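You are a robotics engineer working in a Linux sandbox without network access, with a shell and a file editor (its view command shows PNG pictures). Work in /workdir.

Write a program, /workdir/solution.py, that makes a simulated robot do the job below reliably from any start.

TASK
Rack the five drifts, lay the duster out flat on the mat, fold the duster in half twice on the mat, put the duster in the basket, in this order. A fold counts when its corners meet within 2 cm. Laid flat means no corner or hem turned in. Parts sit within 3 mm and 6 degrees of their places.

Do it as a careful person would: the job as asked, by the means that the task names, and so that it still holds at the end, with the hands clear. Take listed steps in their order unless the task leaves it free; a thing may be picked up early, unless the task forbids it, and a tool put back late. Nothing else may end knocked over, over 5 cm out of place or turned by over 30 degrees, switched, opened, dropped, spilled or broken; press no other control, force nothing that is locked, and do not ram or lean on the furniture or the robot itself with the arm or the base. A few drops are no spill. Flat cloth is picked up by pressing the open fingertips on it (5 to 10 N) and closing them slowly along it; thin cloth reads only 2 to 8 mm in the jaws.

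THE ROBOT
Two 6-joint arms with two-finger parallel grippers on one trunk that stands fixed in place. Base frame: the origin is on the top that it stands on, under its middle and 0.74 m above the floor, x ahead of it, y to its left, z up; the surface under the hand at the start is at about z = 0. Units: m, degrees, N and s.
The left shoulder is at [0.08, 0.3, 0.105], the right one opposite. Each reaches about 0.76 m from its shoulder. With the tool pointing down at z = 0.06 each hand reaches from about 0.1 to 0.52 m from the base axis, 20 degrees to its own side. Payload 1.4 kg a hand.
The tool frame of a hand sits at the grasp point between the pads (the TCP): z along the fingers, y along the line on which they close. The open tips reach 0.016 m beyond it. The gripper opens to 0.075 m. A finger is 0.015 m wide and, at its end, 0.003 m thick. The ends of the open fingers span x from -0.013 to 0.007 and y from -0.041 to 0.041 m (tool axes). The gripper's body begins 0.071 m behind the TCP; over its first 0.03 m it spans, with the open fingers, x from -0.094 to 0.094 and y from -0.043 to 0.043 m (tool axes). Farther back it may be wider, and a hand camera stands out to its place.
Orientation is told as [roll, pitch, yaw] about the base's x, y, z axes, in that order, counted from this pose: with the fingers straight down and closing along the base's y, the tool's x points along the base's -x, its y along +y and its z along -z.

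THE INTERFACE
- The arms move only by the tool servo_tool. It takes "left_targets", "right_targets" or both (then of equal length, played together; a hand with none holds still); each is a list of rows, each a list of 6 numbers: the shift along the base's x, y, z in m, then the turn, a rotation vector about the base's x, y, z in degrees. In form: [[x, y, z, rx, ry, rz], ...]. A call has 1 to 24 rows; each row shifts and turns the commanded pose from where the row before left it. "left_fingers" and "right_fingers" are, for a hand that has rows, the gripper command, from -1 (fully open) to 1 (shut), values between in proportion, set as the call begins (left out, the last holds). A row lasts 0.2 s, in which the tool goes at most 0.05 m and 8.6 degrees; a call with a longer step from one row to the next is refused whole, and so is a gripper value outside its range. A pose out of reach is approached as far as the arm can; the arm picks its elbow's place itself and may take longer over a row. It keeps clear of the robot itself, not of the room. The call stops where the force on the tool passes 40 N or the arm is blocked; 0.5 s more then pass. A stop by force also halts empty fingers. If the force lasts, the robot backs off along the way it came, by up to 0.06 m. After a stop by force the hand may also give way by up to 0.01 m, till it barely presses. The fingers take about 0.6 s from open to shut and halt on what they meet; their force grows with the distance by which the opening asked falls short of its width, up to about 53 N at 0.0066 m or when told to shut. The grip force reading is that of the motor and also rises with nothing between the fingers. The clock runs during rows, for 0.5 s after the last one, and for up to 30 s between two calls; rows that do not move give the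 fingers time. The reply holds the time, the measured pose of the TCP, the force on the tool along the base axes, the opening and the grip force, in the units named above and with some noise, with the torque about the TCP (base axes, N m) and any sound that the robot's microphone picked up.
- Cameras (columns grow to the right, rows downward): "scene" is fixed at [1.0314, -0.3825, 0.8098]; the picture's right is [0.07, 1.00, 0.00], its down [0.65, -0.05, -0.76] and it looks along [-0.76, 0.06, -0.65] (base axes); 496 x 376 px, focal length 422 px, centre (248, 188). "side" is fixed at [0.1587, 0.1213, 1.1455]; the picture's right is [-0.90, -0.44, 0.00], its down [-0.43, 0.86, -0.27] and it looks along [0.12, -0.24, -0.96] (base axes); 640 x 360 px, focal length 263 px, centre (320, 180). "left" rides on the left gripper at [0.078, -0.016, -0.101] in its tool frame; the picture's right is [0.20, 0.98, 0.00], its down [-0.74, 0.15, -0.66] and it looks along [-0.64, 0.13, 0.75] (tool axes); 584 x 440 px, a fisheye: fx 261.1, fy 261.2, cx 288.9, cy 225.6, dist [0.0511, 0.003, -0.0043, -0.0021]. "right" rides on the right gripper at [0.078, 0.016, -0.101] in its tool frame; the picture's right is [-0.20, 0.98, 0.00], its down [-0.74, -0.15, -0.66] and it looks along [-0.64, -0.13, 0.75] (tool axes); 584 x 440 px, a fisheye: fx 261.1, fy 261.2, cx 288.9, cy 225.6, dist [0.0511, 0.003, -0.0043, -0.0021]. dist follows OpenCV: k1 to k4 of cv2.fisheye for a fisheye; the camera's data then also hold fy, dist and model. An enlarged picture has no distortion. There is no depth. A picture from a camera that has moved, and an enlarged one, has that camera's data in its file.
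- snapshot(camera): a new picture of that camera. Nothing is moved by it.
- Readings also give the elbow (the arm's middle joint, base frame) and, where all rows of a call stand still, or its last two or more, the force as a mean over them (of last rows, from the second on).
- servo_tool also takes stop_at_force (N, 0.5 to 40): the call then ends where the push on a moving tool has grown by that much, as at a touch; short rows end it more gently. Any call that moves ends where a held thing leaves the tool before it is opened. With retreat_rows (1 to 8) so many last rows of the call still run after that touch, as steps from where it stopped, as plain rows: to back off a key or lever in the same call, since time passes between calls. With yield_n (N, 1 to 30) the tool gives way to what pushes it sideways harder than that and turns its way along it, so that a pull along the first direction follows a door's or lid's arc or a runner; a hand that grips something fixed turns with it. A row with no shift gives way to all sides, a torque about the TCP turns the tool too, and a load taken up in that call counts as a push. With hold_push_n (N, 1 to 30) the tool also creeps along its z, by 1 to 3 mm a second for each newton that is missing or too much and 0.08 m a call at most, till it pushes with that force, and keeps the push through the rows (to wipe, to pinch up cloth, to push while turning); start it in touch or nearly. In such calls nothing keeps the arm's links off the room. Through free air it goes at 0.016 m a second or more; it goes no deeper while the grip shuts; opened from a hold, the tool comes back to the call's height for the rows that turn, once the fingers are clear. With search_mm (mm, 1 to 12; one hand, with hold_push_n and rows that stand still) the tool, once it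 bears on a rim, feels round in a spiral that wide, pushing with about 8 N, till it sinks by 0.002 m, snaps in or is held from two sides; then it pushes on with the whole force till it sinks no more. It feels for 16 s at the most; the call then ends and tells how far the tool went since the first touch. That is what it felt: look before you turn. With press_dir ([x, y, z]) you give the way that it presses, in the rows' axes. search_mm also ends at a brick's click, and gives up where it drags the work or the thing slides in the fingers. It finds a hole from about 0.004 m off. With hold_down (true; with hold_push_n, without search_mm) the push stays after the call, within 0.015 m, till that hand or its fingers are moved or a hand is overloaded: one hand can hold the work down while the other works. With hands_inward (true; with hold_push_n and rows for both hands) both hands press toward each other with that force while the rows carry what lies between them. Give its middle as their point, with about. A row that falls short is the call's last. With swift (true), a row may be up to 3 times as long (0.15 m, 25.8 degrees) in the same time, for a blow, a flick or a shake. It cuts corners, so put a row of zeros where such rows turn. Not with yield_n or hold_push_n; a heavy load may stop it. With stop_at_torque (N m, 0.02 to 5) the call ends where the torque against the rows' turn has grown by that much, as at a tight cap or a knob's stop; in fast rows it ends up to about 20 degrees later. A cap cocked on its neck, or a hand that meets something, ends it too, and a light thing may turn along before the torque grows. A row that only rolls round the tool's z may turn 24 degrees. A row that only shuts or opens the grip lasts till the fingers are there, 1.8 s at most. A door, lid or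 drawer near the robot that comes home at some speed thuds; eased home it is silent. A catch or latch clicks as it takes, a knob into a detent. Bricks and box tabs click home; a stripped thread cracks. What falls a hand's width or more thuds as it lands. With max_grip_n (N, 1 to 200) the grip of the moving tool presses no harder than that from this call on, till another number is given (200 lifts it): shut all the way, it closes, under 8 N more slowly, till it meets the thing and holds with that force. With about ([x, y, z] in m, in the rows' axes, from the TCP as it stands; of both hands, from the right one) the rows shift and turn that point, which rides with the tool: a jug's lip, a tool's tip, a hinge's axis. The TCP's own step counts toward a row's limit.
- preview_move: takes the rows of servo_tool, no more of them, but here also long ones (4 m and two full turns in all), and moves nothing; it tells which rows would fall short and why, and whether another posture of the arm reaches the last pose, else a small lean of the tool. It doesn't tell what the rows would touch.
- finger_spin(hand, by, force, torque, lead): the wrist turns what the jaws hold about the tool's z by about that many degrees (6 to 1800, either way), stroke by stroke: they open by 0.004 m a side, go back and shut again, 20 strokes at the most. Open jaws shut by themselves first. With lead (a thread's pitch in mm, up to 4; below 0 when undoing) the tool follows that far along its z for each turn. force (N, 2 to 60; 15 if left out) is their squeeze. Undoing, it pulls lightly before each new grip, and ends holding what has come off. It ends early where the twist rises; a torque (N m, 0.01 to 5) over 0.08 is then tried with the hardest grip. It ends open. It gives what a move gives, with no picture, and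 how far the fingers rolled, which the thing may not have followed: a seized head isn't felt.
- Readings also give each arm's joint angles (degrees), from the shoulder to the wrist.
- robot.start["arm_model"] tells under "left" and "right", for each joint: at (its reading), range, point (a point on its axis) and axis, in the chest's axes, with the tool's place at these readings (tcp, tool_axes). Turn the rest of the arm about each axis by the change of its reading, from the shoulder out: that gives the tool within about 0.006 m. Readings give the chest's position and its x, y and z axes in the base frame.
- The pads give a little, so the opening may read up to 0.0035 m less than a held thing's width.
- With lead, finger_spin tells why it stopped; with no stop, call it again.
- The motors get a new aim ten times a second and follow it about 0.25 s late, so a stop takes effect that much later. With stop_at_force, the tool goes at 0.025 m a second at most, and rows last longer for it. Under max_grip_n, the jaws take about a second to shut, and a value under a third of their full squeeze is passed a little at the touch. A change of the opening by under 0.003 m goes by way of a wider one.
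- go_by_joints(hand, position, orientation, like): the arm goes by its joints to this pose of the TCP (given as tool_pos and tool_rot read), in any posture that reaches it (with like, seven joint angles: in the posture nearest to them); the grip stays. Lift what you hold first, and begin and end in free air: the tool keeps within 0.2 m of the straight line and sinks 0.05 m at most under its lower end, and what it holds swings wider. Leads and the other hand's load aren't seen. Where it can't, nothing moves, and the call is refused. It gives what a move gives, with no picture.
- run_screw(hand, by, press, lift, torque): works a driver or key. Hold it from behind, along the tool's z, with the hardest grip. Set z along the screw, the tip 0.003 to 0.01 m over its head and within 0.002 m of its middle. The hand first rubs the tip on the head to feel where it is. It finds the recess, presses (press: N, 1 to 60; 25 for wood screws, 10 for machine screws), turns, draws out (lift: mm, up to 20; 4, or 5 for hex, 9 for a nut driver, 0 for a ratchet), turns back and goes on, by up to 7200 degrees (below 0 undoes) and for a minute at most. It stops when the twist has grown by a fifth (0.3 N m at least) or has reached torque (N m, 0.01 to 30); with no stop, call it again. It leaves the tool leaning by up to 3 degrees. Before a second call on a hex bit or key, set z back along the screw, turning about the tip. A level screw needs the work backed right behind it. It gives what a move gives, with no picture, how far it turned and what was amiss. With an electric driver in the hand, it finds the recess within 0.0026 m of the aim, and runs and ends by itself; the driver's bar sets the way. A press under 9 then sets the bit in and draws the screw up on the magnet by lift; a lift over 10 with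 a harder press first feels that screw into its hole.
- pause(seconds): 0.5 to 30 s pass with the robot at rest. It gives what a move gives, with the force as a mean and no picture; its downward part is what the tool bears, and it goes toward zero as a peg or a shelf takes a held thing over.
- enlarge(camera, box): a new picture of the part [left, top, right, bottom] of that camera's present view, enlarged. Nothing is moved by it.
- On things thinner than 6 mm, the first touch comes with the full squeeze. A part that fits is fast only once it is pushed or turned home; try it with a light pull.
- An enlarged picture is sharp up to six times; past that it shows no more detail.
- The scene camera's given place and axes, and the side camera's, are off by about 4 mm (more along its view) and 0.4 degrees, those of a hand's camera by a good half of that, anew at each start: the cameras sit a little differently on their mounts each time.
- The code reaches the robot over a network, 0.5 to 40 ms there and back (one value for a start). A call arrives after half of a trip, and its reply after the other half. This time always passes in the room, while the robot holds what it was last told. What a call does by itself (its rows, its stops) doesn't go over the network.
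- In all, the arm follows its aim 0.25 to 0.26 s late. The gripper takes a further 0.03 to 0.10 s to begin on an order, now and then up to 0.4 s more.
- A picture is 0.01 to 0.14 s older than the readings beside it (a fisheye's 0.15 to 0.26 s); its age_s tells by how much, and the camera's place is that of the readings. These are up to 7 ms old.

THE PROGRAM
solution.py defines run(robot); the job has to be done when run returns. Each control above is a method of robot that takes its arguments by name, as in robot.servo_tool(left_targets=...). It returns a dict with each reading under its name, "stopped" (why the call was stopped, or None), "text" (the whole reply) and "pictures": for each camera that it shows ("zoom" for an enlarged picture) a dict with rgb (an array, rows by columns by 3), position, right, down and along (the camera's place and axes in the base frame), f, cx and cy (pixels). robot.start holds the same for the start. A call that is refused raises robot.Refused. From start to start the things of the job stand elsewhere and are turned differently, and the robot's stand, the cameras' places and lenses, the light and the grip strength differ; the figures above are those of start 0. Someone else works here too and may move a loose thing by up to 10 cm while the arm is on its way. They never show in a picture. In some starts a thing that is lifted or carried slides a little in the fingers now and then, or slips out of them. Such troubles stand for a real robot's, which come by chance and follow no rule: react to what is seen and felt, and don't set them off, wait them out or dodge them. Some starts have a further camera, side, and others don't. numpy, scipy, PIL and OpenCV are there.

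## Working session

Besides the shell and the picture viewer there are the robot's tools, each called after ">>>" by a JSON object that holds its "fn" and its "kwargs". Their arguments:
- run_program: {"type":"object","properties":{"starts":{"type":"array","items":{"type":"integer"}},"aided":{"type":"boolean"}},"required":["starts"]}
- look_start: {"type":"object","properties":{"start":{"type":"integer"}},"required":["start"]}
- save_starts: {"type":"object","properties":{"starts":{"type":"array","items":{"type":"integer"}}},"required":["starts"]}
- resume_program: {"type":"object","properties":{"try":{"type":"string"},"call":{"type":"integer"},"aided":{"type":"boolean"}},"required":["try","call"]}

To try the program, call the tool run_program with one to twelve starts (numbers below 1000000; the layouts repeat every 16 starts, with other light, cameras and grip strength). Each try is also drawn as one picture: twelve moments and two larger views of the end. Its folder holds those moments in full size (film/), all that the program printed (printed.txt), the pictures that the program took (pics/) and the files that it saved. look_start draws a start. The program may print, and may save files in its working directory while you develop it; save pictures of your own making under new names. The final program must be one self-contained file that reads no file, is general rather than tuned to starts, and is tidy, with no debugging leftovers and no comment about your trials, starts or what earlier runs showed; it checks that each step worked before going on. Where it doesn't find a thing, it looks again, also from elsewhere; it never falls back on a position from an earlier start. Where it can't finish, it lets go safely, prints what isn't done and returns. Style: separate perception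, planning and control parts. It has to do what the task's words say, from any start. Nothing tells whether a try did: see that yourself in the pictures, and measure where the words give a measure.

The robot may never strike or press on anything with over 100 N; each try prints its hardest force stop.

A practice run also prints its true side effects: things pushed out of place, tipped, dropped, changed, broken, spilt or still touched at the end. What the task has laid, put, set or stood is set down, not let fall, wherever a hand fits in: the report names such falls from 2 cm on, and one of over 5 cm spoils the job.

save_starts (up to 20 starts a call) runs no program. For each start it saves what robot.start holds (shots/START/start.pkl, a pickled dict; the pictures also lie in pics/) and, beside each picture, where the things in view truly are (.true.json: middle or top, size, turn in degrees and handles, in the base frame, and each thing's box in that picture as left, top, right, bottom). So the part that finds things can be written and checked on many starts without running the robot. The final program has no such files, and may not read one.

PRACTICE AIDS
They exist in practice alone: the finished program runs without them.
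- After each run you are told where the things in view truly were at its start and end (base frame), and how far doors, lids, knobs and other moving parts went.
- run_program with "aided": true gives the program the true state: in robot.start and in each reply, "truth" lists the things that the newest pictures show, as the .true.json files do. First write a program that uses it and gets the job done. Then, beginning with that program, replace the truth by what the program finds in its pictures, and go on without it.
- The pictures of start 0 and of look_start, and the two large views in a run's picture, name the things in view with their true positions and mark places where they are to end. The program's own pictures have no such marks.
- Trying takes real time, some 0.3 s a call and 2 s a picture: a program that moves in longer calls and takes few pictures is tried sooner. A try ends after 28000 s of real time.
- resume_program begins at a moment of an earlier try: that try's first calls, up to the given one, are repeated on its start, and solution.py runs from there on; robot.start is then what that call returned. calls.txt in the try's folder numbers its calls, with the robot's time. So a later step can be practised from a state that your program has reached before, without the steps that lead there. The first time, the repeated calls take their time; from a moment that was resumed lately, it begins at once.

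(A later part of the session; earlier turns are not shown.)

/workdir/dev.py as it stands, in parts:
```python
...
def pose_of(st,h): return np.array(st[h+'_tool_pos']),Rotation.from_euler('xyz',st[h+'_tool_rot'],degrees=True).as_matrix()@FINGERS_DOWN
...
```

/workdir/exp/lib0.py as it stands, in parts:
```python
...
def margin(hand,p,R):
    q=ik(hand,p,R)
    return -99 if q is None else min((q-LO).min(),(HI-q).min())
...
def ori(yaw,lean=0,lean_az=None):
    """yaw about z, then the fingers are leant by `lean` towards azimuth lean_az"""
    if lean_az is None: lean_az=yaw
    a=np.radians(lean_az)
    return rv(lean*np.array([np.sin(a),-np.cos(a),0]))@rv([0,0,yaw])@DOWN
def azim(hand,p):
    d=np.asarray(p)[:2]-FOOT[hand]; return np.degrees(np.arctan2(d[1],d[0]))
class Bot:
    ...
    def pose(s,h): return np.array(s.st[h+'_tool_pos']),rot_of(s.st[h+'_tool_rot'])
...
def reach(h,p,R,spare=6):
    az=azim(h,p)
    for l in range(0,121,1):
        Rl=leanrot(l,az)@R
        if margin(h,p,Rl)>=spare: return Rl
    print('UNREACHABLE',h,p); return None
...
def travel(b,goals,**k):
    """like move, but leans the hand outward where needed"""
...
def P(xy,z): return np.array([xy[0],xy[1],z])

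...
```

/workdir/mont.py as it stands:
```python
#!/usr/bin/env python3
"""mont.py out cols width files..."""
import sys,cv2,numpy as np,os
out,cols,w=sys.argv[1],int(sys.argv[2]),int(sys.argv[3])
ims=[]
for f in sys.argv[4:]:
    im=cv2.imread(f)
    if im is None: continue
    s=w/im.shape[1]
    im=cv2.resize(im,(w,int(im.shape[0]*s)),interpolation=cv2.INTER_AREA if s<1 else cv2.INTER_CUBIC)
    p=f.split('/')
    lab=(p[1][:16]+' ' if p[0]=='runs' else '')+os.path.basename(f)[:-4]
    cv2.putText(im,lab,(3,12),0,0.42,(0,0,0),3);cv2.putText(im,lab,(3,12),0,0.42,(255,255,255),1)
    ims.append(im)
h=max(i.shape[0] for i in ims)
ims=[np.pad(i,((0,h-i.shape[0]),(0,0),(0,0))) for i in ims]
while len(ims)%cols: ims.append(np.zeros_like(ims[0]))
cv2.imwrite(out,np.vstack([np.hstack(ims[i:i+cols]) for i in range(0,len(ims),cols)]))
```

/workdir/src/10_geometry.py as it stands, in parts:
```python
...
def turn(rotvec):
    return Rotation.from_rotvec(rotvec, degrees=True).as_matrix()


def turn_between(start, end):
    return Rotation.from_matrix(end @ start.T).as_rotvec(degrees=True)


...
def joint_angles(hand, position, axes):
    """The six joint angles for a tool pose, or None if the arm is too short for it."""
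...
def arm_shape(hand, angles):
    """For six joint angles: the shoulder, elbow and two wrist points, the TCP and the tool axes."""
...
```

View /workdir/start0/pics/000_scene.png

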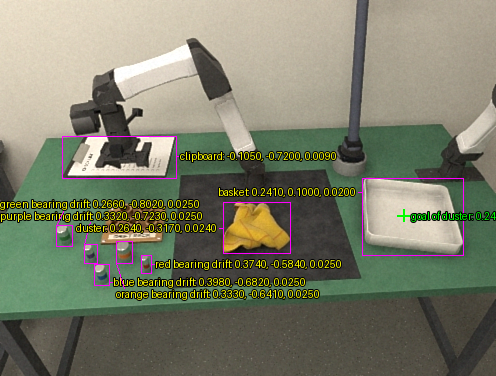

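View /workdir/my/m.png

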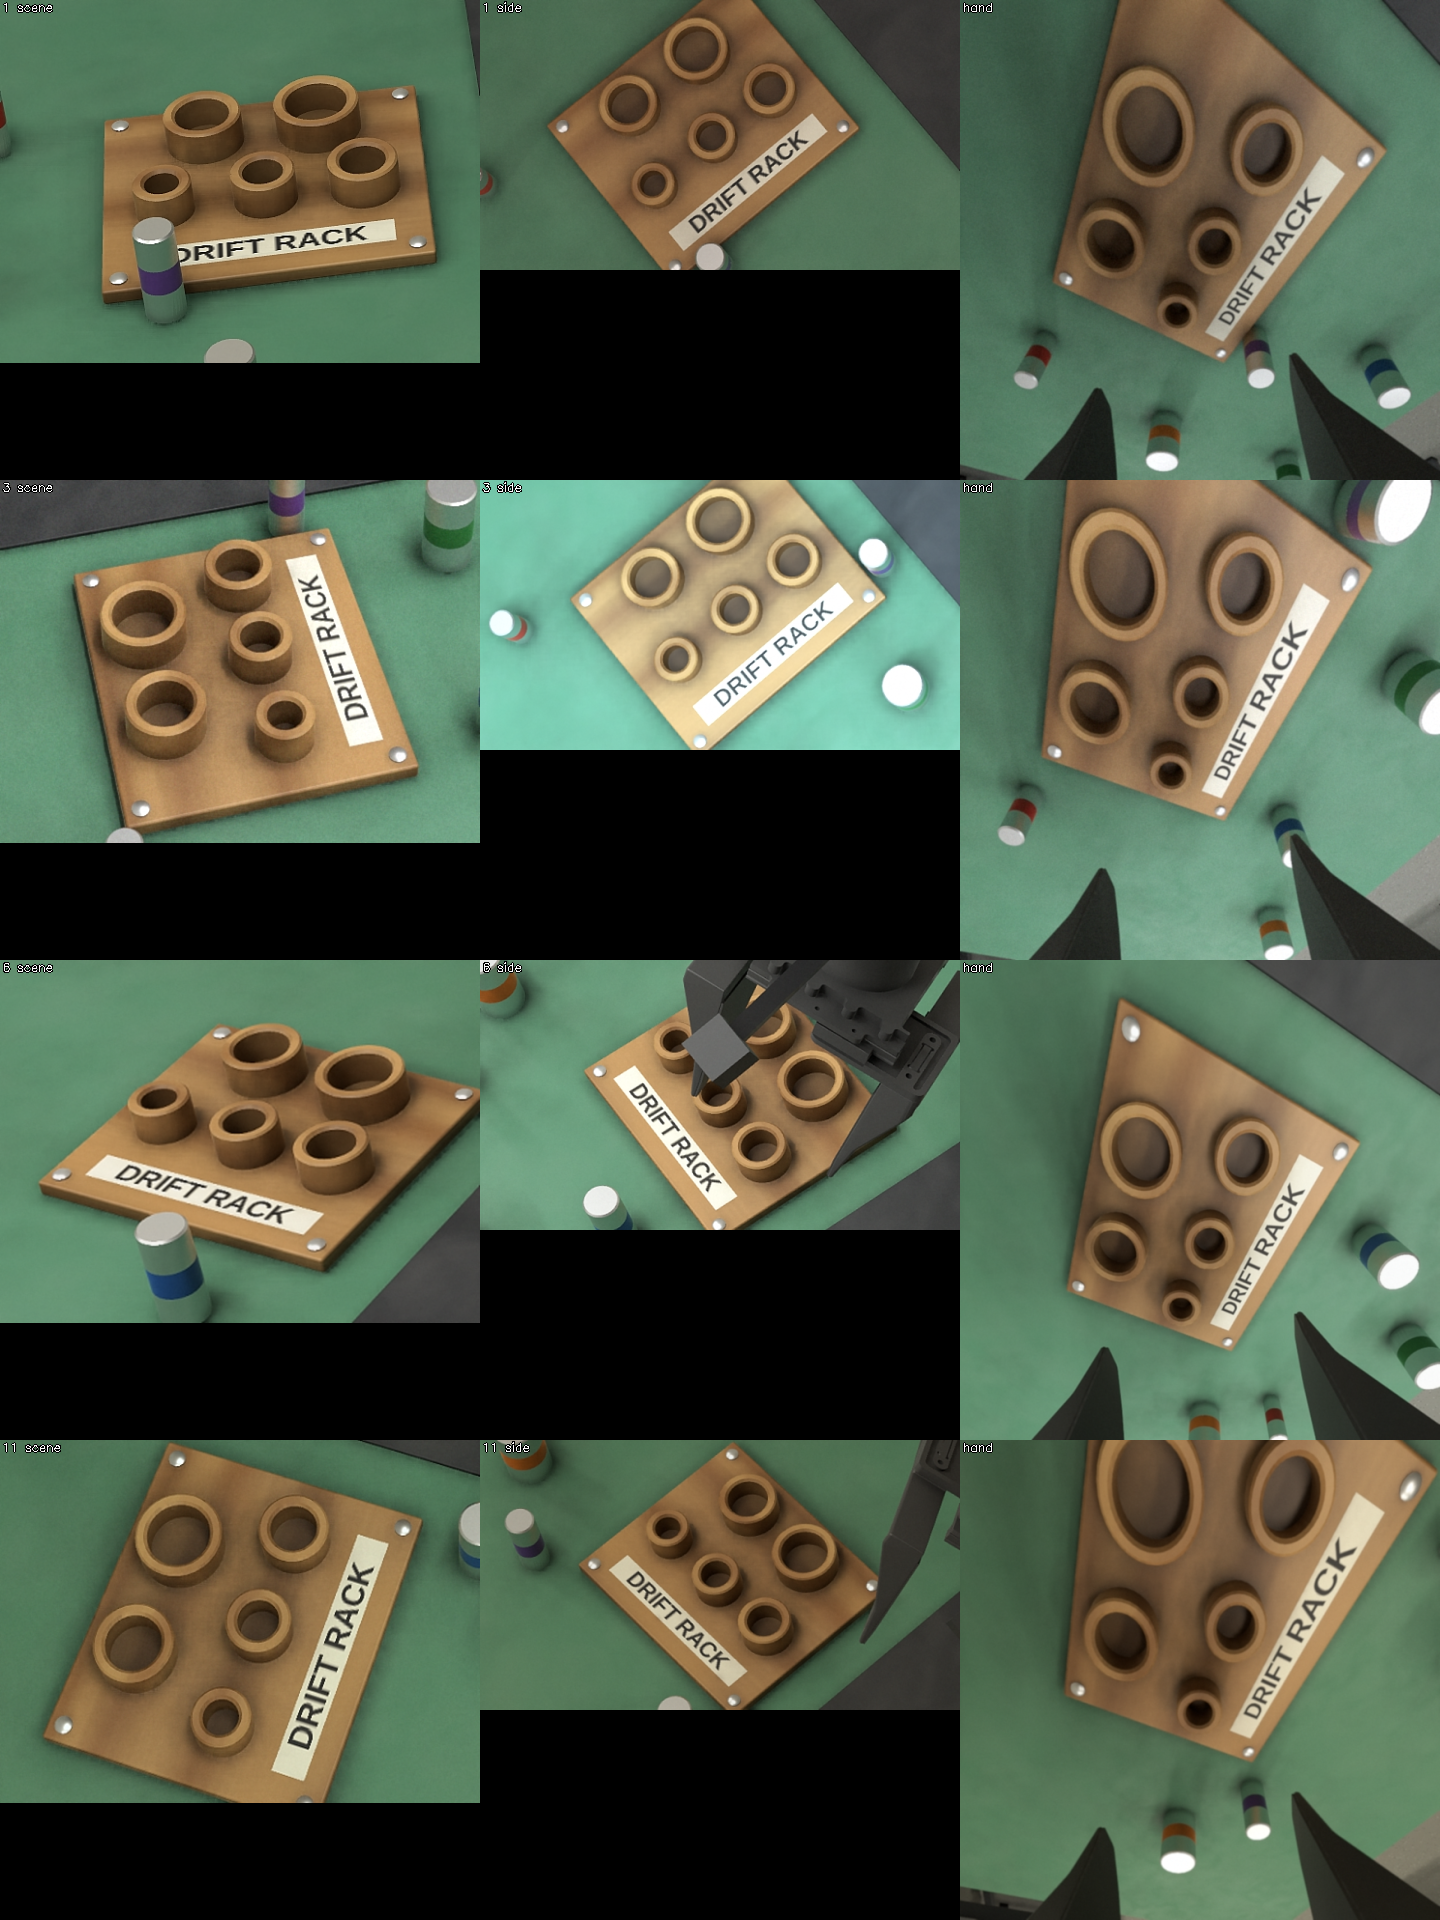

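```bash
cd /workdir; cat shots/0/pics/*scene*.true.json | head -c 3000; ls shots/0 shots/0/pics
```

```text
{"time_s": 0.0, "things": [{"name": "red bearing drift", "centre": [0.374, -0.584, 0.025], "size": [0.016, 0.016, 0.05], "yaw": 97.0, "tilt": 0, "foot_top_z": [0.0, 0.05], "box": [141, 255, 151, 273]}, {"name": "purple bearing drift", "centre": [0.332, -0.723, 0.025], "size": [0.019, 0.019, 0.05], "yaw": -88.0, "tilt": 0, "foot_top_z": [0.0, 0.05], "box": [84, 244, 97, 263]}, {"name": "blue bearing drift", "centre": [0.398, -0.682, 0.025], "size": [0.022, 0.022, 0.05], "yaw": 71.0, "tilt": 0, "foot_top_z": [0.0, 0.05], "box": [94, 264, 109, 285]}, {"name": "green bearing drift", "centre": [0.266, -0.802, 0.025], "size": [0.026, 0.026, 0.05], "yaw": 97.0, "tilt": 0, "foot_top_z": [0.0, 0.05], "box": [56, 225, 72, 246]}, {"name": "orange bearing drift", "centre": [0.333, -0.641, 0.025], "size": [0.03, 0.03, 0.05], "yaw": 67.0, "tilt": 0, "foot_top_z": [0.0, 0.05], "box": [116, 241, 132, 263]}, {"name": "duster", "centre": [0.264, -0.317, 0.024], "corners": [[0.159, -0.279, 0.004], [0.179, -0.357, 0.02], [0.342, -0.399, 0.022], [0.301, -0.227, 0.005]], "top_z": 0.065, "own_corners": [[0.204, -0.342, 0.004], [0.159, -0.279, 0.004], [0.282, -0.331, 0.051], [0.293, -0.395, 0.004]], "lies_open": 0.2, "box": [223, 202, 290, 253]}, {"name": "mat", "top": [0.22, -0.3, 0.003], "size": [0.444, 0.414], "yaw": 90.0}, {"name": "cloth basket", "top": [0.241, 0.1, 0.004], "size": [0.224, 0.224], "yaw": 77.0}, {"name": "clipboard", "centre": [-0.105, -0.72, 0.009], "size": [0.228, 0.32, 0.018], "yaw": 176.0, "tilt": 0, "foot_top_z": [0.0, 0.018], "box": [62, 136, 176, 178]}, {"name": "basket", "centre": [0.241, 0.1, 0.02], "size": [0.23, 0.23, 0.04], "yaw": 77.0, "tilt": 0, "foot_top_z":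 [0.0, 0.04], "box": [362, 178, 463, 255]}]}shots/0:
pics
start.pkl

shots/0/pics:
000_left.json
000_left.png
000_left.true.json
000_right.json
000_right.png
000_right.true.json
000_scene.json
000_scene.png
000_scene.true.json
000_side.json
000_side.png
000_side.true.json
```

```bash
cd /workdir; python3 - <<'E'
from dev import *
for run in ('009_start1','009_start6'):
    log=pickle.load(open(f'runs/{run}/log.pkl','rb'))
    st=pickle.load(open(f'shots/{run.split("start")[1]}/start.pkl','rb'))
    cmd={h:pose_of(st,h) for h in HANDS}
    print(run)
    for name,k,r,t in log:
        if name!='servo_tool': continue
        for h in ('right',):
            if h+'_targets' not in k: continue
            qs=[joint_angles(h,*cmd[h])]
            for row in k[h+'_targets']:
                cmd[h]=(cmd[h][0]+row[:3],turn(np.array(row[3:]))@cmd[h][1]); qs.append(joint_angles(h,*cmd[h]))
            qs=np.array(qs)
            # play op direction
            x=qs[0].copy()
            for q in qs: x=np.clip(x,q-0.5,q+0.5)
            qm=joint_angles(h,*pose_of(r,h))
            print(((qs[-1]-x)*2).round(1),(qs[-1]-qm).round(2),((cmd[h][0]-pose_of(r,h)[0])*1000).round(1),qm.round(0), (np.delete(r[h+'_joint angles'],2)-qm).round(1), r['stopped'])
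E
```

```text
009_start1
[ 1.  -1.   1.  -1.   1.  -0.9] [ 0.36 -0.68  0.97 -1.48  0.86 -0.35] [ 2.3 -0.6 -0.5] [ 1. 17. 76. 78. 89.  1.] [ 0.1 -0.   0.  -0.  -0.   0.1] None
[-1. -1.  1.  1. -1.  1.] [-0.38 -0.4   0.93  1.09 -0.98  0.7 ] [-2.7  4.7 -4.9] [-47. -40. 111.  80.  75. 104.] [ 0.1 -0.  -0.1  0.1  0.1  0.1] None
[ 1.  1. -1. -1.  1. -1.] [ 0.25  0.58 -1.22  0.48  1.05 -2.02] [ 1.2 -4.3  3.2] [-20. -11. 101.  80.  89.   2.] [ 0.1  0.1 -0.  -0.   0.1  0.1] None
[ 1.  1. -1. -1. -1.  1.] [-0.06  1.   -1.55  0.38 -0.76  0.88] [4.1 4.7 2.8] [ 26.  -1. 101.  80.  91.  52.] [-0.  -0.  -0.   0.1 -0.1  0. ] None
[-1.  -0.7  0.5  1.   0.  -1. ] [-0.5   0.3  -0.53  1.2  -0.71 -0.79] [-2.  -1.8  0.7] [ 24.   9.  90.  81.  91. -59.] [ 0.   0.  -0.   0.1 -0.   0. ] None
[-1. -1.  1.  1.  0.  1.] [-0.59 -0.86  1.28  0.06 -0.76  0.6 ] [-4.8  1.3 -2.1] [ -8. -14. 112.  81.  91.  58.] [ 0.1  0.  -0.   0.   0.  -0. ] None
[ 1.   1.  -1.   1.  -0.2 -1. ] [ 0.11  0.87 -0.88  0.87 -0.39 -1.01] [-0.5  1.  -0.3] [16. 13. 84. 81. 90. 35.] [-0.   0.1 -0.   0.  -0.  -0. ] None
[-1.   0.8 -0.2 -0.5  0.3 -1. ] [-0.54  0.61 -0.15  0.29 -0.53 -1.24] [ 0.3 -2.2 -2.7] [  6.  16.  81.  81.  91. -35.] [ 0.   0.   0.1 -0.  -0.   0. ] None
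[ 1.  -1.   1.   0.8  0.1  0.3] [-0.15 -0.89  0.99 -0.54 -0.08 -0.4 ] [-1.4 -1.6 -0.9] [ 32.  -3. 101.  82.  90. -38.] [ 0.   0.1 -0.  -0.  -0.   0. ] None
[-1.  -1.   1.  -1.  -0.2  1. ] [-0.53 -1.32  1.28 -1.32 -0.29  0.73] [ 0.7 -0.8 -0.7] [ 14.  -4. 107.  78.  90.  57.] [ 0.  -0.1  0.1 -0.1  0.   0.1] None
[ 1.   1.  -1.   1.  -0.6 -1. ] [ 0.25  1.02 -0.7   0.69 -0.33 -0.79] [-0.2  1.9 -2.6] [18. 17. 74. 80. 90.  5.] [ 0.   0.1 -0.1  0.1 -0.1 -0. ] None
[-1.   1.  -1.   1.   0.9 -1. ] [-0.35  0.04  0.47 -0.14 -0.3  -1.19] [-1.5 -1.  -2.1] [-28.   7.  91.  81.  90. -29.] [-0.  -0.   0.  -0.1  0.  -0. ] None
[-1.  1. -1.  1. -1.  1.] [-0.07  1.43 -1.2   0.9  -0.86  1.04] [ 2.9  0.4 -4.4] [-64.  31.  59.  80.  90. -10.] [-0.  -0.   0.1 -0.  -0.  -0.1] None
[-1. -1.  1. -1. -1.  1.] [-0.37 -1.52  1.09 -1.62 -0.59  0.85] [ 0.8 -1.8  5.1] [-65.  14.  98.  48.  89.  -6.] [ 0. -0. -0.  0.  0. -0.] None
[ 1.  1. -1.  1.  1. -1.] [ 0.32  1.54 -1.51  1.01  0.78 -0.89] [ 0.5 -2.7 -2.3] [-63.  25.  82.  72.  89. -41.] [-0. -0. -0. -0. -0. -0.] None
[ 1.  1. -1.  1.  1.  1.] [ 0.09  1.43 -0.67  0.5   0.7   0.8 ] [-0.3 -0.7 -9.1] [-57.  45.  39.  73.  88.  -3.] [ 0.1  0.  -0.1  0.1 -0.  -0. ] None
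[ 1.  -1.   1.   1.  -0.7 -1. ] [ 0.17 -1.44  0.81  0.9  -0.07 -0.72] [-4.   6.   6.1] [-50.  31.  62.  80.  88. -19.] [-0.   0.1 -0.   0.   0.1 -0. ] None
[-1.  1. -1. -1.  1.  1.] [-0.18  1.29 -0.64 -1.38  0.3   1.  ] [ 1.6 -8.4 -6.2] [-69.  38.  51.  77.  89.  -5.] [-0.   0.1 -0.1  0.  -0.   0. ] None
009_start6
[-1.  -1.  -1.  -0.3 -1.   1. ] [-0.44 -1.75 -1.12 -0.29 -1.23  1.73] [ 3.  -1.9 14.5] [-67.  20.  75.  79.  86. -34.] [ 0.  -0.   0.1 -0.1  0.   0.1] None
[ 1. -1.  1.  1. -1.  1.] [-0.37 -0.46  0.78 -0.14 -1.31  0.35] [ 0.5  2.7 -1.1] [-47. -40. 111.  81.  75. 105.] [ 0.   0.1 -0.1  0.1 -0.  -0. ] None
[0. 0. 0. 0. 0. 0.] [-0.41 -0.49  0.78 -0.13 -1.3   0.12] [ 0.3  2.8 -1.1] [-47. -40. 111.  81.  75. 105.] [-0.   0.1 -0.1  0.1  0.   0. ] None
[ 1.  1. -1. -1.  1. -1.] [ 0.51  0.73 -1.23  0.24  1.16 -1.96] [ 2.6 -4.1  2.7] [-21. -11. 101.  80.  89.   2.] [ 0.   0.  -0.  -0.1 -0.   0. ] None
[ 1.  1. -1.  1. -1.  1.] [ 0.08  0.7  -0.99  1.05 -0.83  0.75] [-2.   2.5  1.3] [43. 14. 85. 80. 91. 54.] [ 0.  -0.  -0.   0.  -0.   0.1] None
[-1.  -1.   1.  -1.   0.7 -1. ] [-0.38 -1.64  0.75 -0.   -0.66 -1.03] [-2.2 -2.8  5.5] [ 40.  18.  79.  82.  91. -59.] [ 0.1  0.  -0.1  0.   0.   0.1] None
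[-1.  -1.   1.   0.  -0.5  1. ] [-0.52 -1.31  0.81 -0.78 -0.99  0.56] [-0.5  1.1  1.5] [ 21.  -7. 107.  81.  91.  59.] [ 0.  0. -0.  0.  0.  0.] None
[ 1.   1.  -1.   1.  -0.6 -1. ] [ 0.12  1.71 -1.7   1.41 -0.97 -1.3 ] [-0.9  2.7 -2.2] [32. 20. 74. 80. 91. 35.] [-0.   0.1 -0.1  0.   0.   0. ] None
[-1.  -1.   1.  -0.7  0.9 -1. ] [-0.52 -1.41  0.11  0.57 -0.79 -1.12] [-2.6 -2.7  7.1] [ 23.  21.  77.  81.  91. -35.] [ 0.   0.1 -0.2  0.  -0.   0. ] None
[ 1.  -1.   1.   0.7 -0.1 -1. ] [ 0.14 -1.64  0.34  0.13 -0.31 -1.08] [-2.3 -1.3  6.2] [ 50.  10.  88.  82.  90. -39.] [ 0.  0. -0. -0. -0.  0.] None
[-1.  -1.   1.  -1.  -0.2  1. ] [-0.68 -1.48  0.6  -1.01 -0.55  0.32] [ 2.4 -0.3  4.3] [35.  8. 96. 78. 91. 59.] [ 0.   0.1 -0.   0.  -0.1  0. ] None
[-1.  1. -1.  1. -1. -1.] [-0.59  1.71 -1.77  1.65 -0.76 -1.22] [ 1.6 -2.1 -3.2] [33. 25. 64. 80. 91.  5.] [0.1 0.  0.1 0.  0.  0.1] None
[-1. -1.  1.  1.  1. -1.] [-0.44 -0.33  0.18  0.82 -0.2  -1.45] [-4.3 -1.7  1. ] [ -6.  -1.  99.  81.  90. -28.] [ 0.1 -0.  -0.  -0.1 -0.  -0. ] None
[-1.   1.  -1.  -1.  -0.3  1. ] [-0.09  1.71 -1.97 -0.6  -0.88  0.61] [ 8.3 -8.  -1. ] [-57.  12.  87.  77.  91.  -2.] [-0.   0.1 -0.1  0.  -0.  -0. ] None
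[ 1. -1.  1. -1.  1.  1.] [ 0.76 -1.02  0.66 -1.59  1.13  1.04] [ 3.2 -2.4  2.6] [-57.  -6. 118.  47.  90.   3.] [-0.  -0.1 -0.  -0.  -0.1  0. ] None
[ 1.  1. -1.  1.  1. -1.] [ 0.68  1.46 -1.57  1.3  -0.19 -0.73] [4.  0.  0.3] [-54.   6. 107.  66.  90. -33.] [-0.  0. -0. -0.  0. -0.] None
[ 1.  1. -1. -1.  1.  1.] [ 0.48  1.6  -1.66 -0.76  1.06  0.7 ] [ 7.4 -7.3 -1.7] [-50.  20.  79.  59.  91.   4.] [-0.1 -0.   0.1 -0.1  0.  -0. ] None
[ 1. -1.  1.  1. -1. -1.] [ 0.72 -1.33  0.26  1.52 -0.97 -0.29] [-2.1 10.2  6.3] [-40.  15.  85.  75.  90.  -9.] [-0.   0.1 -0.2  0.1  0.   0. ] None
[-1.  1. -1. -1.  1.  1.] [ 0.03 -0.   -0.35 -0.85  0.18  0.99] [ 2.6 -4.3  1.9] [-63.  15.  87.  65.  90.   1.] [ 0.1 -0.   0.  -0.   0.1  0.1] None
```

```bash
cd /workdir; cat >> dev.py <<'E'
def jac(h,q):
    _,p,R=arm_shape(h,q); J=[]
    for i in range(6):
        _,p1,R1=arm_shape(h,q+0.01*np.eye(6)[i]); J.append(np.r_[p1-p,turn_between(R,R1)]*100)
    return np.array(J).T
E
python3 - <<'E'
from dev import *
for run in ('009_start1','009_start6','009_start3','009_start11'):
  for h in HANDS:
    log=pickle.load(open(f'runs/{run}/log.pkl','rb'))
    st=pickle.load(open(f'shots/{run.split("start")[1]}/start.pkl','rb'))
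    cmd={h:pose_of(st,h) for h in HANDS}; A=[];B=[]
    for name,k,r,t in log:
        if name!='servo_tool' or h+'_targets' not in k: continue
        for row in k[h+'_targets']: cmd[h]=(cmd[h][0]+row[:3],turn(np.array(row[3:]))@cmd[h][1])
        qm=joint_angles(h,*pose_of(r,h)); J=jac(h,qm); J[:3]*=180/np.pi
        A.append(joint_angles(h,*cmd[h])-qm); B.append(J.T@np.r_[r[h+'_wrist_force'],r[h+'_torque']])
    A=np.array(A);B=np.array(B)
    k=(A*B).sum(0)/(A*A).sum(0)
    print(run,h,'K',k.round(3),'res deg',((B/k-A).std(0)).round(2),'maxlead',np.abs(A).max(0).round(1), 'tau rms',B.std(0).round(2))
    if run=='009_start6' and h=='right': print(np.c_[A,B].round(2))
E
```

```text
009_start1 left K [-0.232  0.328 -0.624  0.093 -0.078 -0.018] res deg [ 1.48  0.79  1.02 11.74  1.29  4.72] maxlead [0.5 3.  2.8 1.6 1.  1.2] tau rms [0.35 0.59 1.16 1.1  0.11 0.09]
009_start1 right K [-0.124  0.418 -0.964  0.291  0.019 -0.004] res deg [ 0.8   0.61  0.49  2.54  4.98 17.66] maxlead [0.6 1.5 1.6 1.6 1.1 2. ] tau rms [0.12 0.5  1.07 0.78 0.1  0.06]
009_start6 left K [-0.016  0.16  -0.442 -0.353 -0.023 -0.093] res deg [13.73  2.03  1.67  2.17  4.13  0.39] maxlead [0.6 2.8 1.9 2.2 1.1 1.1] tau rms [0.22 0.45 0.92 0.83 0.1  0.08]
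009_start6 right K [-0.139  0.207 -0.848  0.218  0.017 -0.003] res deg [ 1.71  1.26  0.39  3.12  5.27 30.18] maxlead [0.8 1.8 2.  1.6 1.3 2. ] tau rms [0.25 0.38 1.06 0.72 0.09 0.08]
[[-0.44 -1.75 -1.12 -0.29 -1.23  1.73  0.02  0.59  0.34 -0.1   0.01 -0.05]
 [-0.37 -0.46  0.78 -0.14 -1.31  0.35 -0.29 -0.22 -0.8  -0.41  0.08  0.07]
 [-0.41 -0.49  0.78 -0.13 -1.3   0.12 -0.11 -0.34 -0.81 -0.35 -0.01  0.01]
 [ 0.51  0.73 -1.23  0.24  1.16 -1.96 -0.14  0.47  0.93  0.34  0.1  -0.03]
 [ 0.08  0.7  -0.99  1.05 -0.83  0.75  0.16  0.25  1.05  0.76  0.09 -0.19]
 [-0.38 -1.64  0.75 -0.   -0.66 -1.03  0.41 -0.41 -1.16 -0.79 -0.07 -0.09]
 [-0.52 -1.31  0.81 -0.78 -0.99  0.56 -0.12 -0.12 -1.09 -0.77  0.02  0.07]
 [ 0.12  1.71 -1.7   1.41 -0.97 -1.3   0.05  0.56  1.44  1.01  0.08 -0.08]
 [-0.52 -1.41  0.11  0.57 -0.79 -1.12  0.08 -0.17 -0.72 -0.56  0.01  0.  ]
 [ 0.14 -1.64  0.34  0.13 -0.31 -1.08  0.1  -0.3  -1.26 -0.9   0.03 -0.08]
 [-0.68 -1.48  0.6  -1.01 -0.55  0.32 -0.17 -0.33 -1.29 -0.86 -0.01  0.15]
 [-0.59  1.71 -1.77  1.65 -0.76 -1.22  0.36  0.6   1.17  0.79 -0.14  0.06]
 [-0.44 -0.33  0.18  0.82 -0.2  -1.45  0.14 -0.41 -1.04 -0.52 -0.   -0.01]
 [-0.09  1.71 -1.97 -0.6  -0.88  0.61  0.44  0.52  1.31  0.85 -0.16 -0.02]
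 [ 0.76 -1.02  0.66 -1.59  1.13  1.04 -0.22 -0.3  -1.16 -0.76  0.1  -0.09]
 [ 0.68  1.46 -1.57  1.3  -0.19 -0.73 -0.22  0.32  1.07  0.62  0.06  0.1 ]
 [ 0.48  1.6  -1.66 -0.76  1.06  0.7  -0.15  0.57  1.32  1.01  0.04 -0.08]
 [ 0.72 -1.33  0.26  1.52 -0.97 -0.29  0.01 -0.15 -1.17 -1.07 -0.01  0.03]
 [ 0.03 -0.   -0.35 -0.85  0.18  0.99  0.61  0.15 -0.18 -0.24 -0.23  0.02]]
009_start3 left K [ 0.03   0.175 -0.593  0.083 -0.025 -0.057] res deg [4.62 1.54 0.56 8.83 2.5  1.24] maxlead [0.7 2.8 2.3 2.3 1.3 1.2] tau rms [0.14 0.46 0.85 0.74 0.07 0.09]
009_start3 right K [-0.195  0.385 -0.85   0.277  0.054 -0.019] res deg [0.93 0.54 0.48 2.6  2.66 3.68] maxlead [0.8 2.  2.1 1.9 1.3 2.3] tau rms [0.2  0.46 1.02 0.76 0.15 0.07]
009_start11 left K [-0.791  0.165 -0.483  0.2   -0.002 -0.039] res deg [ 0.39  3.17  1.69  5.32 72.6   2.07] maxlead [0.6 2.8 2.9 1.5 1.3 1. ] tau rms [0.42 0.59 1.15 1.08 0.15 0.09]
009_start11 right K [-0.313  0.269 -0.814 -0.108 -0.041 -0.022] res deg [0.58 0.9  0.48 6.82 2.91 2.96] maxlead [0.8 2.  1.8 1.7 1.3 2.6] tau rms [0.22 0.38 0.95 0.75 0.12 0.07]
```

```bash
cd /workdir; ls runs/004_start14/pics runs/008_start7/pics runs/007_start14/pics runs/004_start5/pics | grep -v json | tr '\n' ' '
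```

```text
runs/004_start14/pics: 000_left.png 000_right.png 000_scene.png 000_side.png 002_zoom.png 003_zoom.png 008_right.png 010_right.png 013_zoom.png 014_right.png 019_zoom.png 020_right.png  runs/004_start5/pics: 000_left.png 000_right.png 000_scene.png 000_side.png 002_zoom.png 003_zoom.png 008_right.png 011_right.png 013_zoom.png 014_right.png 019_zoom.png 020_right.png  runs/007_start14/pics: 022_right.png 023_scene.png 024_side.png 025_scene.png 032_zoom.png 035_zoom.png 041_zoom.png 045_zoom.png 052_zoom.png 056_zoom.png 058_zoom.png 073_zoom.png 074_left.png 075_right.png 079_zoom.png 082_zoom.png 083_zoom.png  runs/008_start7/pics: 000_left.png 000_right.png 000_scene.png 000_side.png 006_scene.png 009_zoom.png 011_left.png 014_left.png 017_zoom.png 022_zoom.png 025_right.png 027_right.png 031_zoom.png 032_left.png 033_right.png 
```

```bash
cd /workdir; ./mont.py my/m.png 3 496 runs/004_start14/pics/013_zoom.png runs/004_start14/pics/019_zoom.png runs/004_start5/pics/019_zoom.png runs/004_start1/pics/019_zoom.png runs/004_start0/pics/019_zoom.png runs/007_start14/pics/082_zoom.png runs/007_start14/pics/058_zoom.png runs/008_start7/pics/022_zoom.png runs/008_start7/pics/031_zoom.png
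```

```text
[ WARN:0@0.025] global loadsave.cpp:275 findDecoder imread_('runs/004_start1/pics/019_zoom.png'): can't open/read file: check file path/integrity
```

View /workdir/my/m.png

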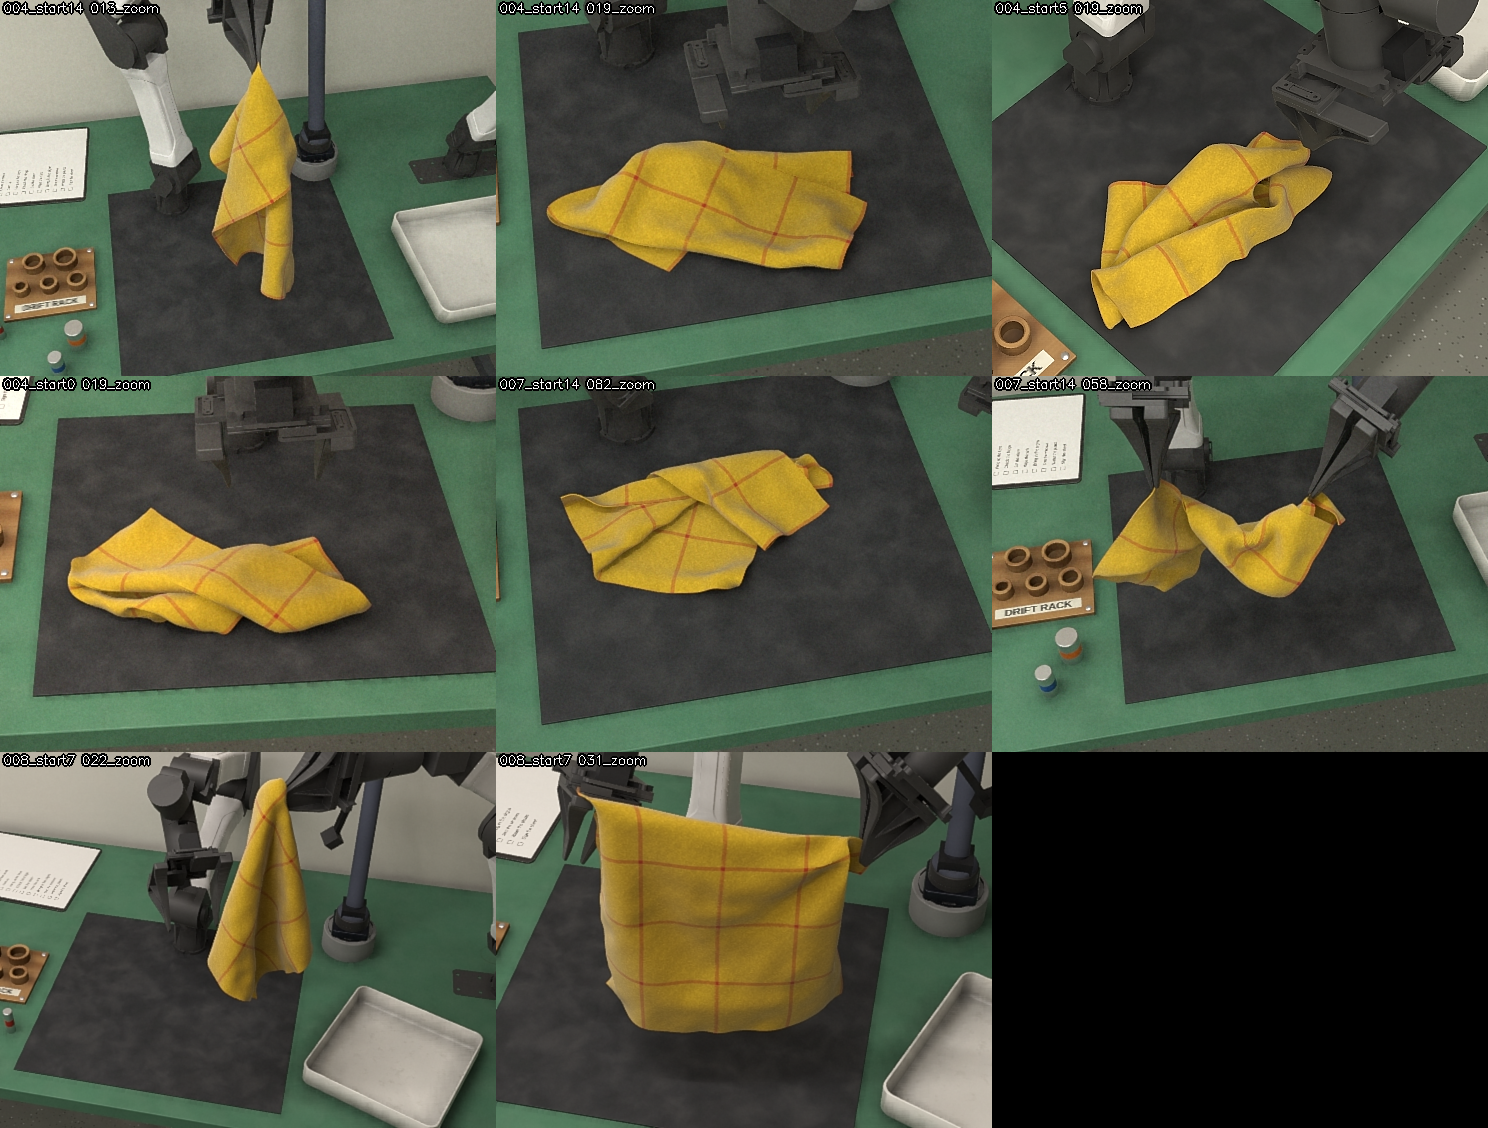

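```bash
cd /workdir; cat > src/10_geometry.py <<'E'
"""Racks five bearing drifts, lays a duster flat, folds it twice and puts it in a basket.

The parts of this file, in order: geometry, perception, planning, control and the job itself.
Lengths are in metres and angles in degrees; places are in the robot's base frame.
"""
import itertools
from dataclasses import dataclass
from typing import NamedTuple

import cv2
import numpy as np
from scipy import ndimage
from scipy.optimize import least_squares
from scipy.spatial.transform import Rotation

# ======================================================================================
# Geometry
# ======================================================================================

LEFT, RIGHT = HANDS = ("left", "right")
UP = np.array([0.0, 0.0, 1.0])
FINGERS_DOWN = np.diag([-1.0, 1.0, -1.0])

FOOT = {LEFT: np.array([0.06, 0.3]), RIGHT: np.array([0.06, -0.3])}
MIRROR = {LEFT: -1.0, RIGHT: 1.0}
SHOULDER_OUT, SHOULDER_UP = 0.02, 0.105
UPPER_ARM, FOREARM, WRIST_LINK = 0.264, 0.2523, 0.074
FOREARM_CRANK = np.radians(13.77)
WRIST_IN_TOOL = np.array([-0.044, 0.0, -0.1663])
JOINT_LOW = np.array([-148.0, -88.0, 20.0, -88.0, 2.0, -118.0])
JOINT_HIGH = np.array([173.0, 118.0, 175.0, 88.0, 178.0, 118.0])
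JAW_SPAN = 0.075
TIP = np.array([-0.002, 0.0, 0.016])


def unit(v):
    v = np.asarray(v, float)
    return v / np.maximum(np.linalg.norm(v, axis=-1, keepdims=True), 1e-12)


def length(v):
    return np.linalg.norm(v, axis=-1)


def dot(a, b):
    return np.sum(a * b, axis=-1)


def column(values):
    return np.asarray(values, float)[..., None]


def at_height(xy, z):
    """The point or points xy, put at height z."""
    xy = np.asarray(xy, float)
    return np.stack(np.broadcast_arrays(xy[..., 0], xy[..., 1], z), axis=-1)


def bearing(v):
    return np.degrees(np.arctan2(np.asarray(v)[..., 1], np.asarray(v)[..., 0]))


def heading(angle):
    return np.stack([np.cos(np.radians(angle)), np.sin(np.radians(angle))], axis=-1)


def across(v):
    """The level vector or vectors v, turned a quarter turn to the left."""
    return np.stack([-v[..., 1], v[..., 0]], axis=-1)


def wrap(angle, period=360.0):
    return (angle + period / 2) % period - period / 2


def turn(rotvec):
    """The rotation matrix for a rotation vector, or for each of many."""
    rotvec = np.asarray(rotvec, float)
    return Rotation.from_rotvec(rotvec.reshape(-1, 3), degrees=True).as_matrix().reshape(rotvec.shape + (3,))


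def turn_between(start, end):
    return Rotation.from_matrix(end @ np.swapaxes(start, -1, -2)).as_rotvec(degrees=True)


def leaning(lean, towards):
    """The turn that swings downward fingers by `lean` towards the bearing `towards`."""
    return turn(column(lean) * at_height(-across(heading(towards)), 0.0))


def attitude(yaw, lean=0.0):
    """Tool axes with a level closing line, the fingers leaning towards the bearing `yaw`."""
    return leaning(lean, yaw) @ turn(column(yaw) * UP) @ FINGERS_DOWN


def arm_bearing(hand, point):
    return bearing(np.asarray(point)[..., :2] - FOOT[hand])


class Pose(NamedTuple):
    """A tool's place and its axes as columns; both may be stacks of many."""
    position: np.ndarray
    axes: np.ndarray

    @classmethod
    def placing(cls, local, point, axes):
        """The pose with these axes that puts the point `local` of the tool at `point`."""
        return cls(point - axes @ local, axes)

    def at(self, local):
        return self.position + self.axes @ local

    def to_local(self, points):
        return (points - self.position) @ self.axes

    def moved(self, shift):
        return Pose(self.position + shift, self.axes)

    def changed(self, step):
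        """The pose after a step: a shift, then a rotation vector."""
        return Pose(self.position + step[..., :3], turn(step[..., 3:]) @ self.axes)

    def step_to(self, other):
        return np.concatenate([other.position - self.position, turn_between(self.axes, other.axes)], axis=-1)


@dataclass
class Frame:
    """A place and a turn on the table."""
    centre: np.ndarray
    yaw: float

    def to_base(self, local):
        local = np.asarray(local, float)
        axis = heading(self.yaw)
        return self.centre + local[..., :1] * axis + local[..., 1:2] * across(axis)

    def to_local(self, points):
        axis = heading(self.yaw)
        return (np.asarray(points)[..., :2] - self.centre) @ np.stack([axis, across(axis)], axis=1)

    def corners(self, size):
        """The corners of a rectangle of this size, anticlockwise."""
        return self.to_base(np.array([[-1, -1], [1, -1], [1, 1], [-1, 1]]) * np.asarray(size) / 2)


def joint_angles(hand, pose):
    """The six joint angles for a tool pose; the elbow is straight where the arm is too short."""
    wrist, fingers = pose.at(WRIST_IN_TOOL), pose.axes[..., 2]
    out = at_height(unit(wrist[..., :2] - FOOT[hand]), 0.0)
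    pitch = np.arctan2(dot(fingers, out), fingers[..., 2]) % (2 * np.pi)
    side = np.arcsin(np.clip(dot(fingers[..., :2], across(out)), -1, 1))
    r = length(wrist[..., :2] - FOOT[hand]) - SHOULDER_OUT - WRIST_LINK * np.sin(pitch)
    h = wrist[..., 2] - SHOULDER_UP - WRIST_LINK * np.cos(pitch)
    bend = np.arccos(np.clip((r * r + h * h - UPPER_ARM ** 2 - FOREARM ** 2) / (2 * UPPER_ARM * FOREARM), -1, 1))
    shoulder = np.arctan2(r, h) - np.arctan2(FOREARM * np.sin(bend), UPPER_ARM + FOREARM * np.cos(bend))
    elbow = bend + FOREARM_CRANK
    unrolled = column(np.cos(pitch)) * out - column(np.sin(pitch)) * UP
    roll = np.arctan2(-dot(unrolled, pose.axes[..., 1]), dot(unrolled, pose.axes[..., 0]))
    sign = MIRROR[hand]
    angles = (sign * np.radians(bearing(out)), shoulder, elbow, pitch - shoulder - elbow,
              np.pi / 2 - sign * side, sign * roll)
    return np.degrees(np.stack(angles, axis=-1))


def arm_shape(hand, angles):
    """For six joint angles: the shoulder, the elbow and two points of the wrist, and the tool's pose."""
    sign = MIRROR[hand]
    out = at_height(heading(sign * np.asarray(angles)[..., 0]), 0.0)
    _, shoulder, elbow, nod, side, roll = column(np.moveaxis(np.radians(angles), -1, 0))
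    pitch, side = shoulder + elbow + nod, sign * (np.pi / 2 - side)
    points = [at_height(FOOT[hand], SHOULDER_UP) + SHOULDER_OUT * out]
    for link, slope in ((UPPER_ARM, shoulder), (FOREARM, shoulder + elbow - FOREARM_CRANK), (WRIST_LINK, pitch)):
        points.append(points[-1] + link * (np.sin(slope) * out + np.cos(slope) * UP))
    z = np.cos(side) * unit(points[3] - points[2]) + np.sin(side) * at_height(across(out), 0.0)
    unrolled = np.cos(pitch) * out - np.sin(pitch) * UP
    x = np.cos(roll) * unrolled + np.sin(sign * roll) * np.cross(z, unrolled)
    return points, Pose.placing(WRIST_IN_TOOL, points[3], np.stack([x, np.cross(z, x), z], axis=-1))


def tool_pose(hand, angles):
    return arm_shape(hand, angles)[1]


def jacobian(hand, angles):
    """The tool's step for a degree of each joint, as columns."""
    return 100 * tool_pose(hand, angles).step_to(tool_pose(hand, angles + 0.01 * np.eye(6))).T


def joint_room(hand, pose):
    """How far the joint nearest to its end is from it; below zero for a pose out of reach."""
    angles = joint_angles(hand, pose)
    return np.minimum(angles - JOINT_LOW, JOINT_HIGH - angles).min(axis=-1)
E
python3 - <<'E'
import pickle,numpy as np
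np.set_printoptions(suppress=True,linewidth=200,precision=4)
st=pickle.load(open('/workdir/shots/0/start.pkl','rb'))
print(st.keys())
m=st['arm_model']['right']
print(m if not isinstance(m,dict) else {k:v for k,v in m.items()})
for s in range(20):
    st=pickle.load(open(f'/workdir/shots/{s}/start.pkl','rb'))
    print(s,st['left_tool_pos'],st['right_tool_pos'],st['right_tool_rot'],st['chest position'],np.round(st['pictures']['scene']['position'],2),'side' in st['pictures'] and np.round(st['pictures']['side']['position'],2))
E
```

```text
dict_keys(['stopped', 'text', 'time_s', 'left_tool_pos', 'left_tool_rot', 'left_wrist_force', 'left_torque', 'left_grip_width', 'left_grasp_force', 'left_joint angles', 'left_elbow', 'right_tool_pos', 'right_tool_rot', 'right_wrist_force', 'right_torque', 'right_grip_width', 'right_grasp_force', 'right_joint angles', 'right_elbow', 'chest position', 'chest axes', 'pictures', 'arm_model'])
{'at': [-78.7, 18.47, 0.0, 84.86, 78.45, 90.2, -77.24], 'range': [[-148.0, 173.0], [-88.0, 118.0], [0.0, 0.0], [2.0, 175.0], [-88.0, 88.0], [2.0, 178.0], [-118.0, 118.0]], 'point': [[0.06, -0.3, -0.0409], [0.0639, -0.3196, 0.0], [0.0639, -0.3196, 0.0], [0.0803, -0.4016, 0.2504], [0.1297, -0.649, 0.2523], [0.137, -0.6854, 0.1771], [0.1289, -0.6457, 0.1431]], 'axis': [[0.0, 0.0, 1.0], [0.9806, 0.1959, 0.0], [0.0, 0.0, 0.0], [0.9806, 0.1959, 0.0], [0.9806, 0.1959, 0.0], [-0.1958, 0.9801, 0.0312], [-0.0095, 0.03, -0.9995]], 'slides': [False, False, False, False, False, False, False], 'tcp': [0.0837, -0.6406, 0.0126], 'tool_axes': [[-0.9996, 0.0253, 0.0103], [0.0256, 0.9992, 0.0297], [-0.0095, 0.03, -0.9995]]}
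0 [0.3985, 0.2927, 0.1164] [0.0838, -0.6406, 0.1176] [1.7, 0.6, -1.4] [-0.0001, 0.0002, 0.105] [ 1.03 -0.38  0.81] [0.16 0.12 1.15]
1 [0.3981, 0.2927, 0.1153] [0.3994, -0.2939, 0.1224] [0.9, 0.5, -0.5] [-0.0, -0.0002, 0.1051] [ 1.39 -0.57  0.92] [ 0.56 -0.67  1.49]
2 [0.4001, 0.2929, 0.1145] [0.1878, -0.6287, 0.1162] [0.4, 0.5, -1.3] [-0.0, -0.0001, 0.1052] [ 0.87 -0.78  0.79] [ 0.54 -0.36  1.16]
3 [0.4006, 0.2919, 0.117] [0.3993, -0.2915, 0.1233] [1.2, 0.3, -0.5] [-0.0, 0.0, 0.1049] [ 0.1  -1.19  0.68] [ 0.54 -0.54  1.52]
4 [0.3965, 0.2933, 0.1244] [0.0828, -0.6395, 0.1181] [1.9, 0.6, -1.3] [0.0001, 0.0001, 0.1052] [ 0.83 -0.52  0.95] [ 0.13 -0.35  1.19]
5 [0.3996, 0.2931, 0.1146] [0.4001, -0.2933, 0.122] [0.9, 0.4, -0.7] [0.0, -0.0002, 0.1052] [ 0.63 -0.82  0.94] [ 0.42 -0.23  1.19]
6 [0.3978, 0.2928, 0.1153] [0.1862, -0.6264, 0.1166] [0.9, 0.9, -1.1] [0.0001, 0.0001, 0.1047] [0.99 0.21 0.78] [0.41 0.2  1.14]
7 [0.3982, 0.2918, 0.1166] [0.1885, -0.631, 0.1166] [-0.1, 0.2, -1.3] [0.0001, -0.0002, 0.1051] [ 1.25 -0.06  1.08] [0.38 0.07 1.15]
8 [0.3996, 0.2923, 0.1156] [0.1878, -0.6284, 0.117] [0.4, 0.3, -1.3] [0.0001, -0.0, 0.1051] [ 0.85 -0.43  0.96] [ 0.36 -0.18  1.2 ]
9 [0.3993, 0.2926, 0.125] [0.0838, -0.6399, 0.1234] [-0.6, 0.0, -1.3] [0.0001, 0.0001, 0.105] [ 0.95 -0.73  0.68] [ 0.58 -0.04  1.11]
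10 [0.3995, 0.2922, 0.1073] [0.0833, -0.6402, 0.1248] [-0.6, 0.2, -1.3] [-0.0001, -0.0001, 0.1051] [ 1.01 -0.19  0.81] [ 0.32 -0.29  1.18]
11 [0.3982, 0.2929, 0.1178] [0.0676, -0.5695, 0.1157] [1.3, 0.2, -1.4] [0.0, -0.0, 0.1051] [ 0.42 -0.9   0.96] [0.6  0.12 1.46]
12 [0.3997, 0.293, 0.1146] [0.1885, -0.6278, 0.1164] [0.5, 0.1, -1.2] [-0.0002, 0.0002, 0.105] [0.93 0.2  0.84] [0.15 0.05 1.19]
13 [0.3957, 0.2926, 0.1104] [0.3997, -0.2918, 0.1231] [1.3, 0.2, -0.4] [-0.0002, -0.0001, 0.105] [ 1.17 -1.07  0.89] [ 0.41 -0.55  1.57]
14 [0.3996, 0.2921, 0.1155] [0.1881, -0.629, 0.1166] [0.4, 0.3, -1.0] [0.0001, -0.0, 0.105] [ 0.92 -0.34  0.92] [ 0.4 -0.1  1.2]
15 [0.3994, 0.2917, 0.1151] [0.1878, -0.6297, 0.1155] [0.3, 0.3, -1.2] [-0.0001, 0.0, 0.105] [ 0.87 -0.71  0.75] [ 0.63 -0.07  1.14]
16 [0.3984, 0.2925, 0.1166] [0.0836, -0.6409, 0.1177] [1.7, 0.6, -1.5] [-0.0001, 0.0, 0.105] [0.89 0.03 0.92] [ 0.26 -0.36  1.21]
17 [0.3986, 0.2926, 0.1154] [0.3996, -0.2939, 0.1223] [0.9, 0.5, -0.5] [-0.0001, 0.0001, 0.105] [ 0.53 -0.81  1.04] [0.56 0.01 1.16]
18 [0.4, 0.2927, 0.1144] [0.1879, -0.6287, 0.1159] [0.4, 0.5, -1.3] [0.0001, 0.0, 0.1049] [ 1.07 -0.2   0.77] [0.4  0.1  1.14]
19 [0.4004, 0.2918, 0.117] [0.3995, -0.2916, 0.1233] [1.2, 0.3, -0.5] [0.0, 0.0001, 0.105] [ 0.97 -0.26  0.93] [ 0.45 -0.54  1.18]
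```

```bash
cd /workdir; cat > exp/e7.py <<'E'
L,Rr='left','right'
def main(robot):
    b=Bot(robot); rng=np.random.default_rng(int(abs(b.cams['scene']['position'][0])*1e4)); out=[]
    travel(b,{Rr:[([0.36,-0.42,0.13],ori(-20))],L:[([0.33,0.05,0.14],ori(-30))]},hold=2)
    def row(h,p,R): return [list(np.r_[p-b.cmd[h][0],Rot.from_matrix(R@b.cmd[h][1].T).as_rotvec(degrees=True)])]
    n=0
    while n<120:
        az=rng.uniform(-65,30); r=rng.uniform(0.08,0.24); p=P(FOOT[Rr]+r*np.array([np.cos(np.radians(az)),np.sin(np.radians(az))]),rng.choice([0.025,0.025,0.07,0.13]))
        R=ori(az+rng.uniform(-110,110),rng.uniform(0,45),rng.uniform(0,360))
        if margin(Rr,p,R)<4: continue
        n+=1; r=robot.preview_move(right_targets=row(Rr,p,R)); out.append(({Rr:(p,R)},dict(b.cmd),r['text']))
    n=0
    while n<120:
        c=np.array([rng.uniform(0.22,0.4),rng.uniform(-0.28,-0.1)]); a=np.radians(rng.uniform(20,160)); d=rng.uniform(0.03,0.13)*np.array([np.cos(a),np.sin(a)])
        g={}
        for h,s in ((L,1),(Rr,-1)):
            p=P(c+s*d,0.025); g[h]=(p,ori(azim(h,p)+rng.uniform(-100,100),rng.uniform(0,35),azim(h,p)+rng.uniform(-60,60)))
        if min(margin(h,*g[h]) for h in g)<4: continue
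        n+=1; r=robot.preview_move(**{h+'_targets':row(h,*g[h]) for h in g}); out.append((g,dict(b.cmd),r['text']))
    pickle.dump(out,open('prev.pkl','wb')); print(r.keys())
E
cat exp/lib0.py exp/e7.py > solution.py
```

```text
(no output)
```

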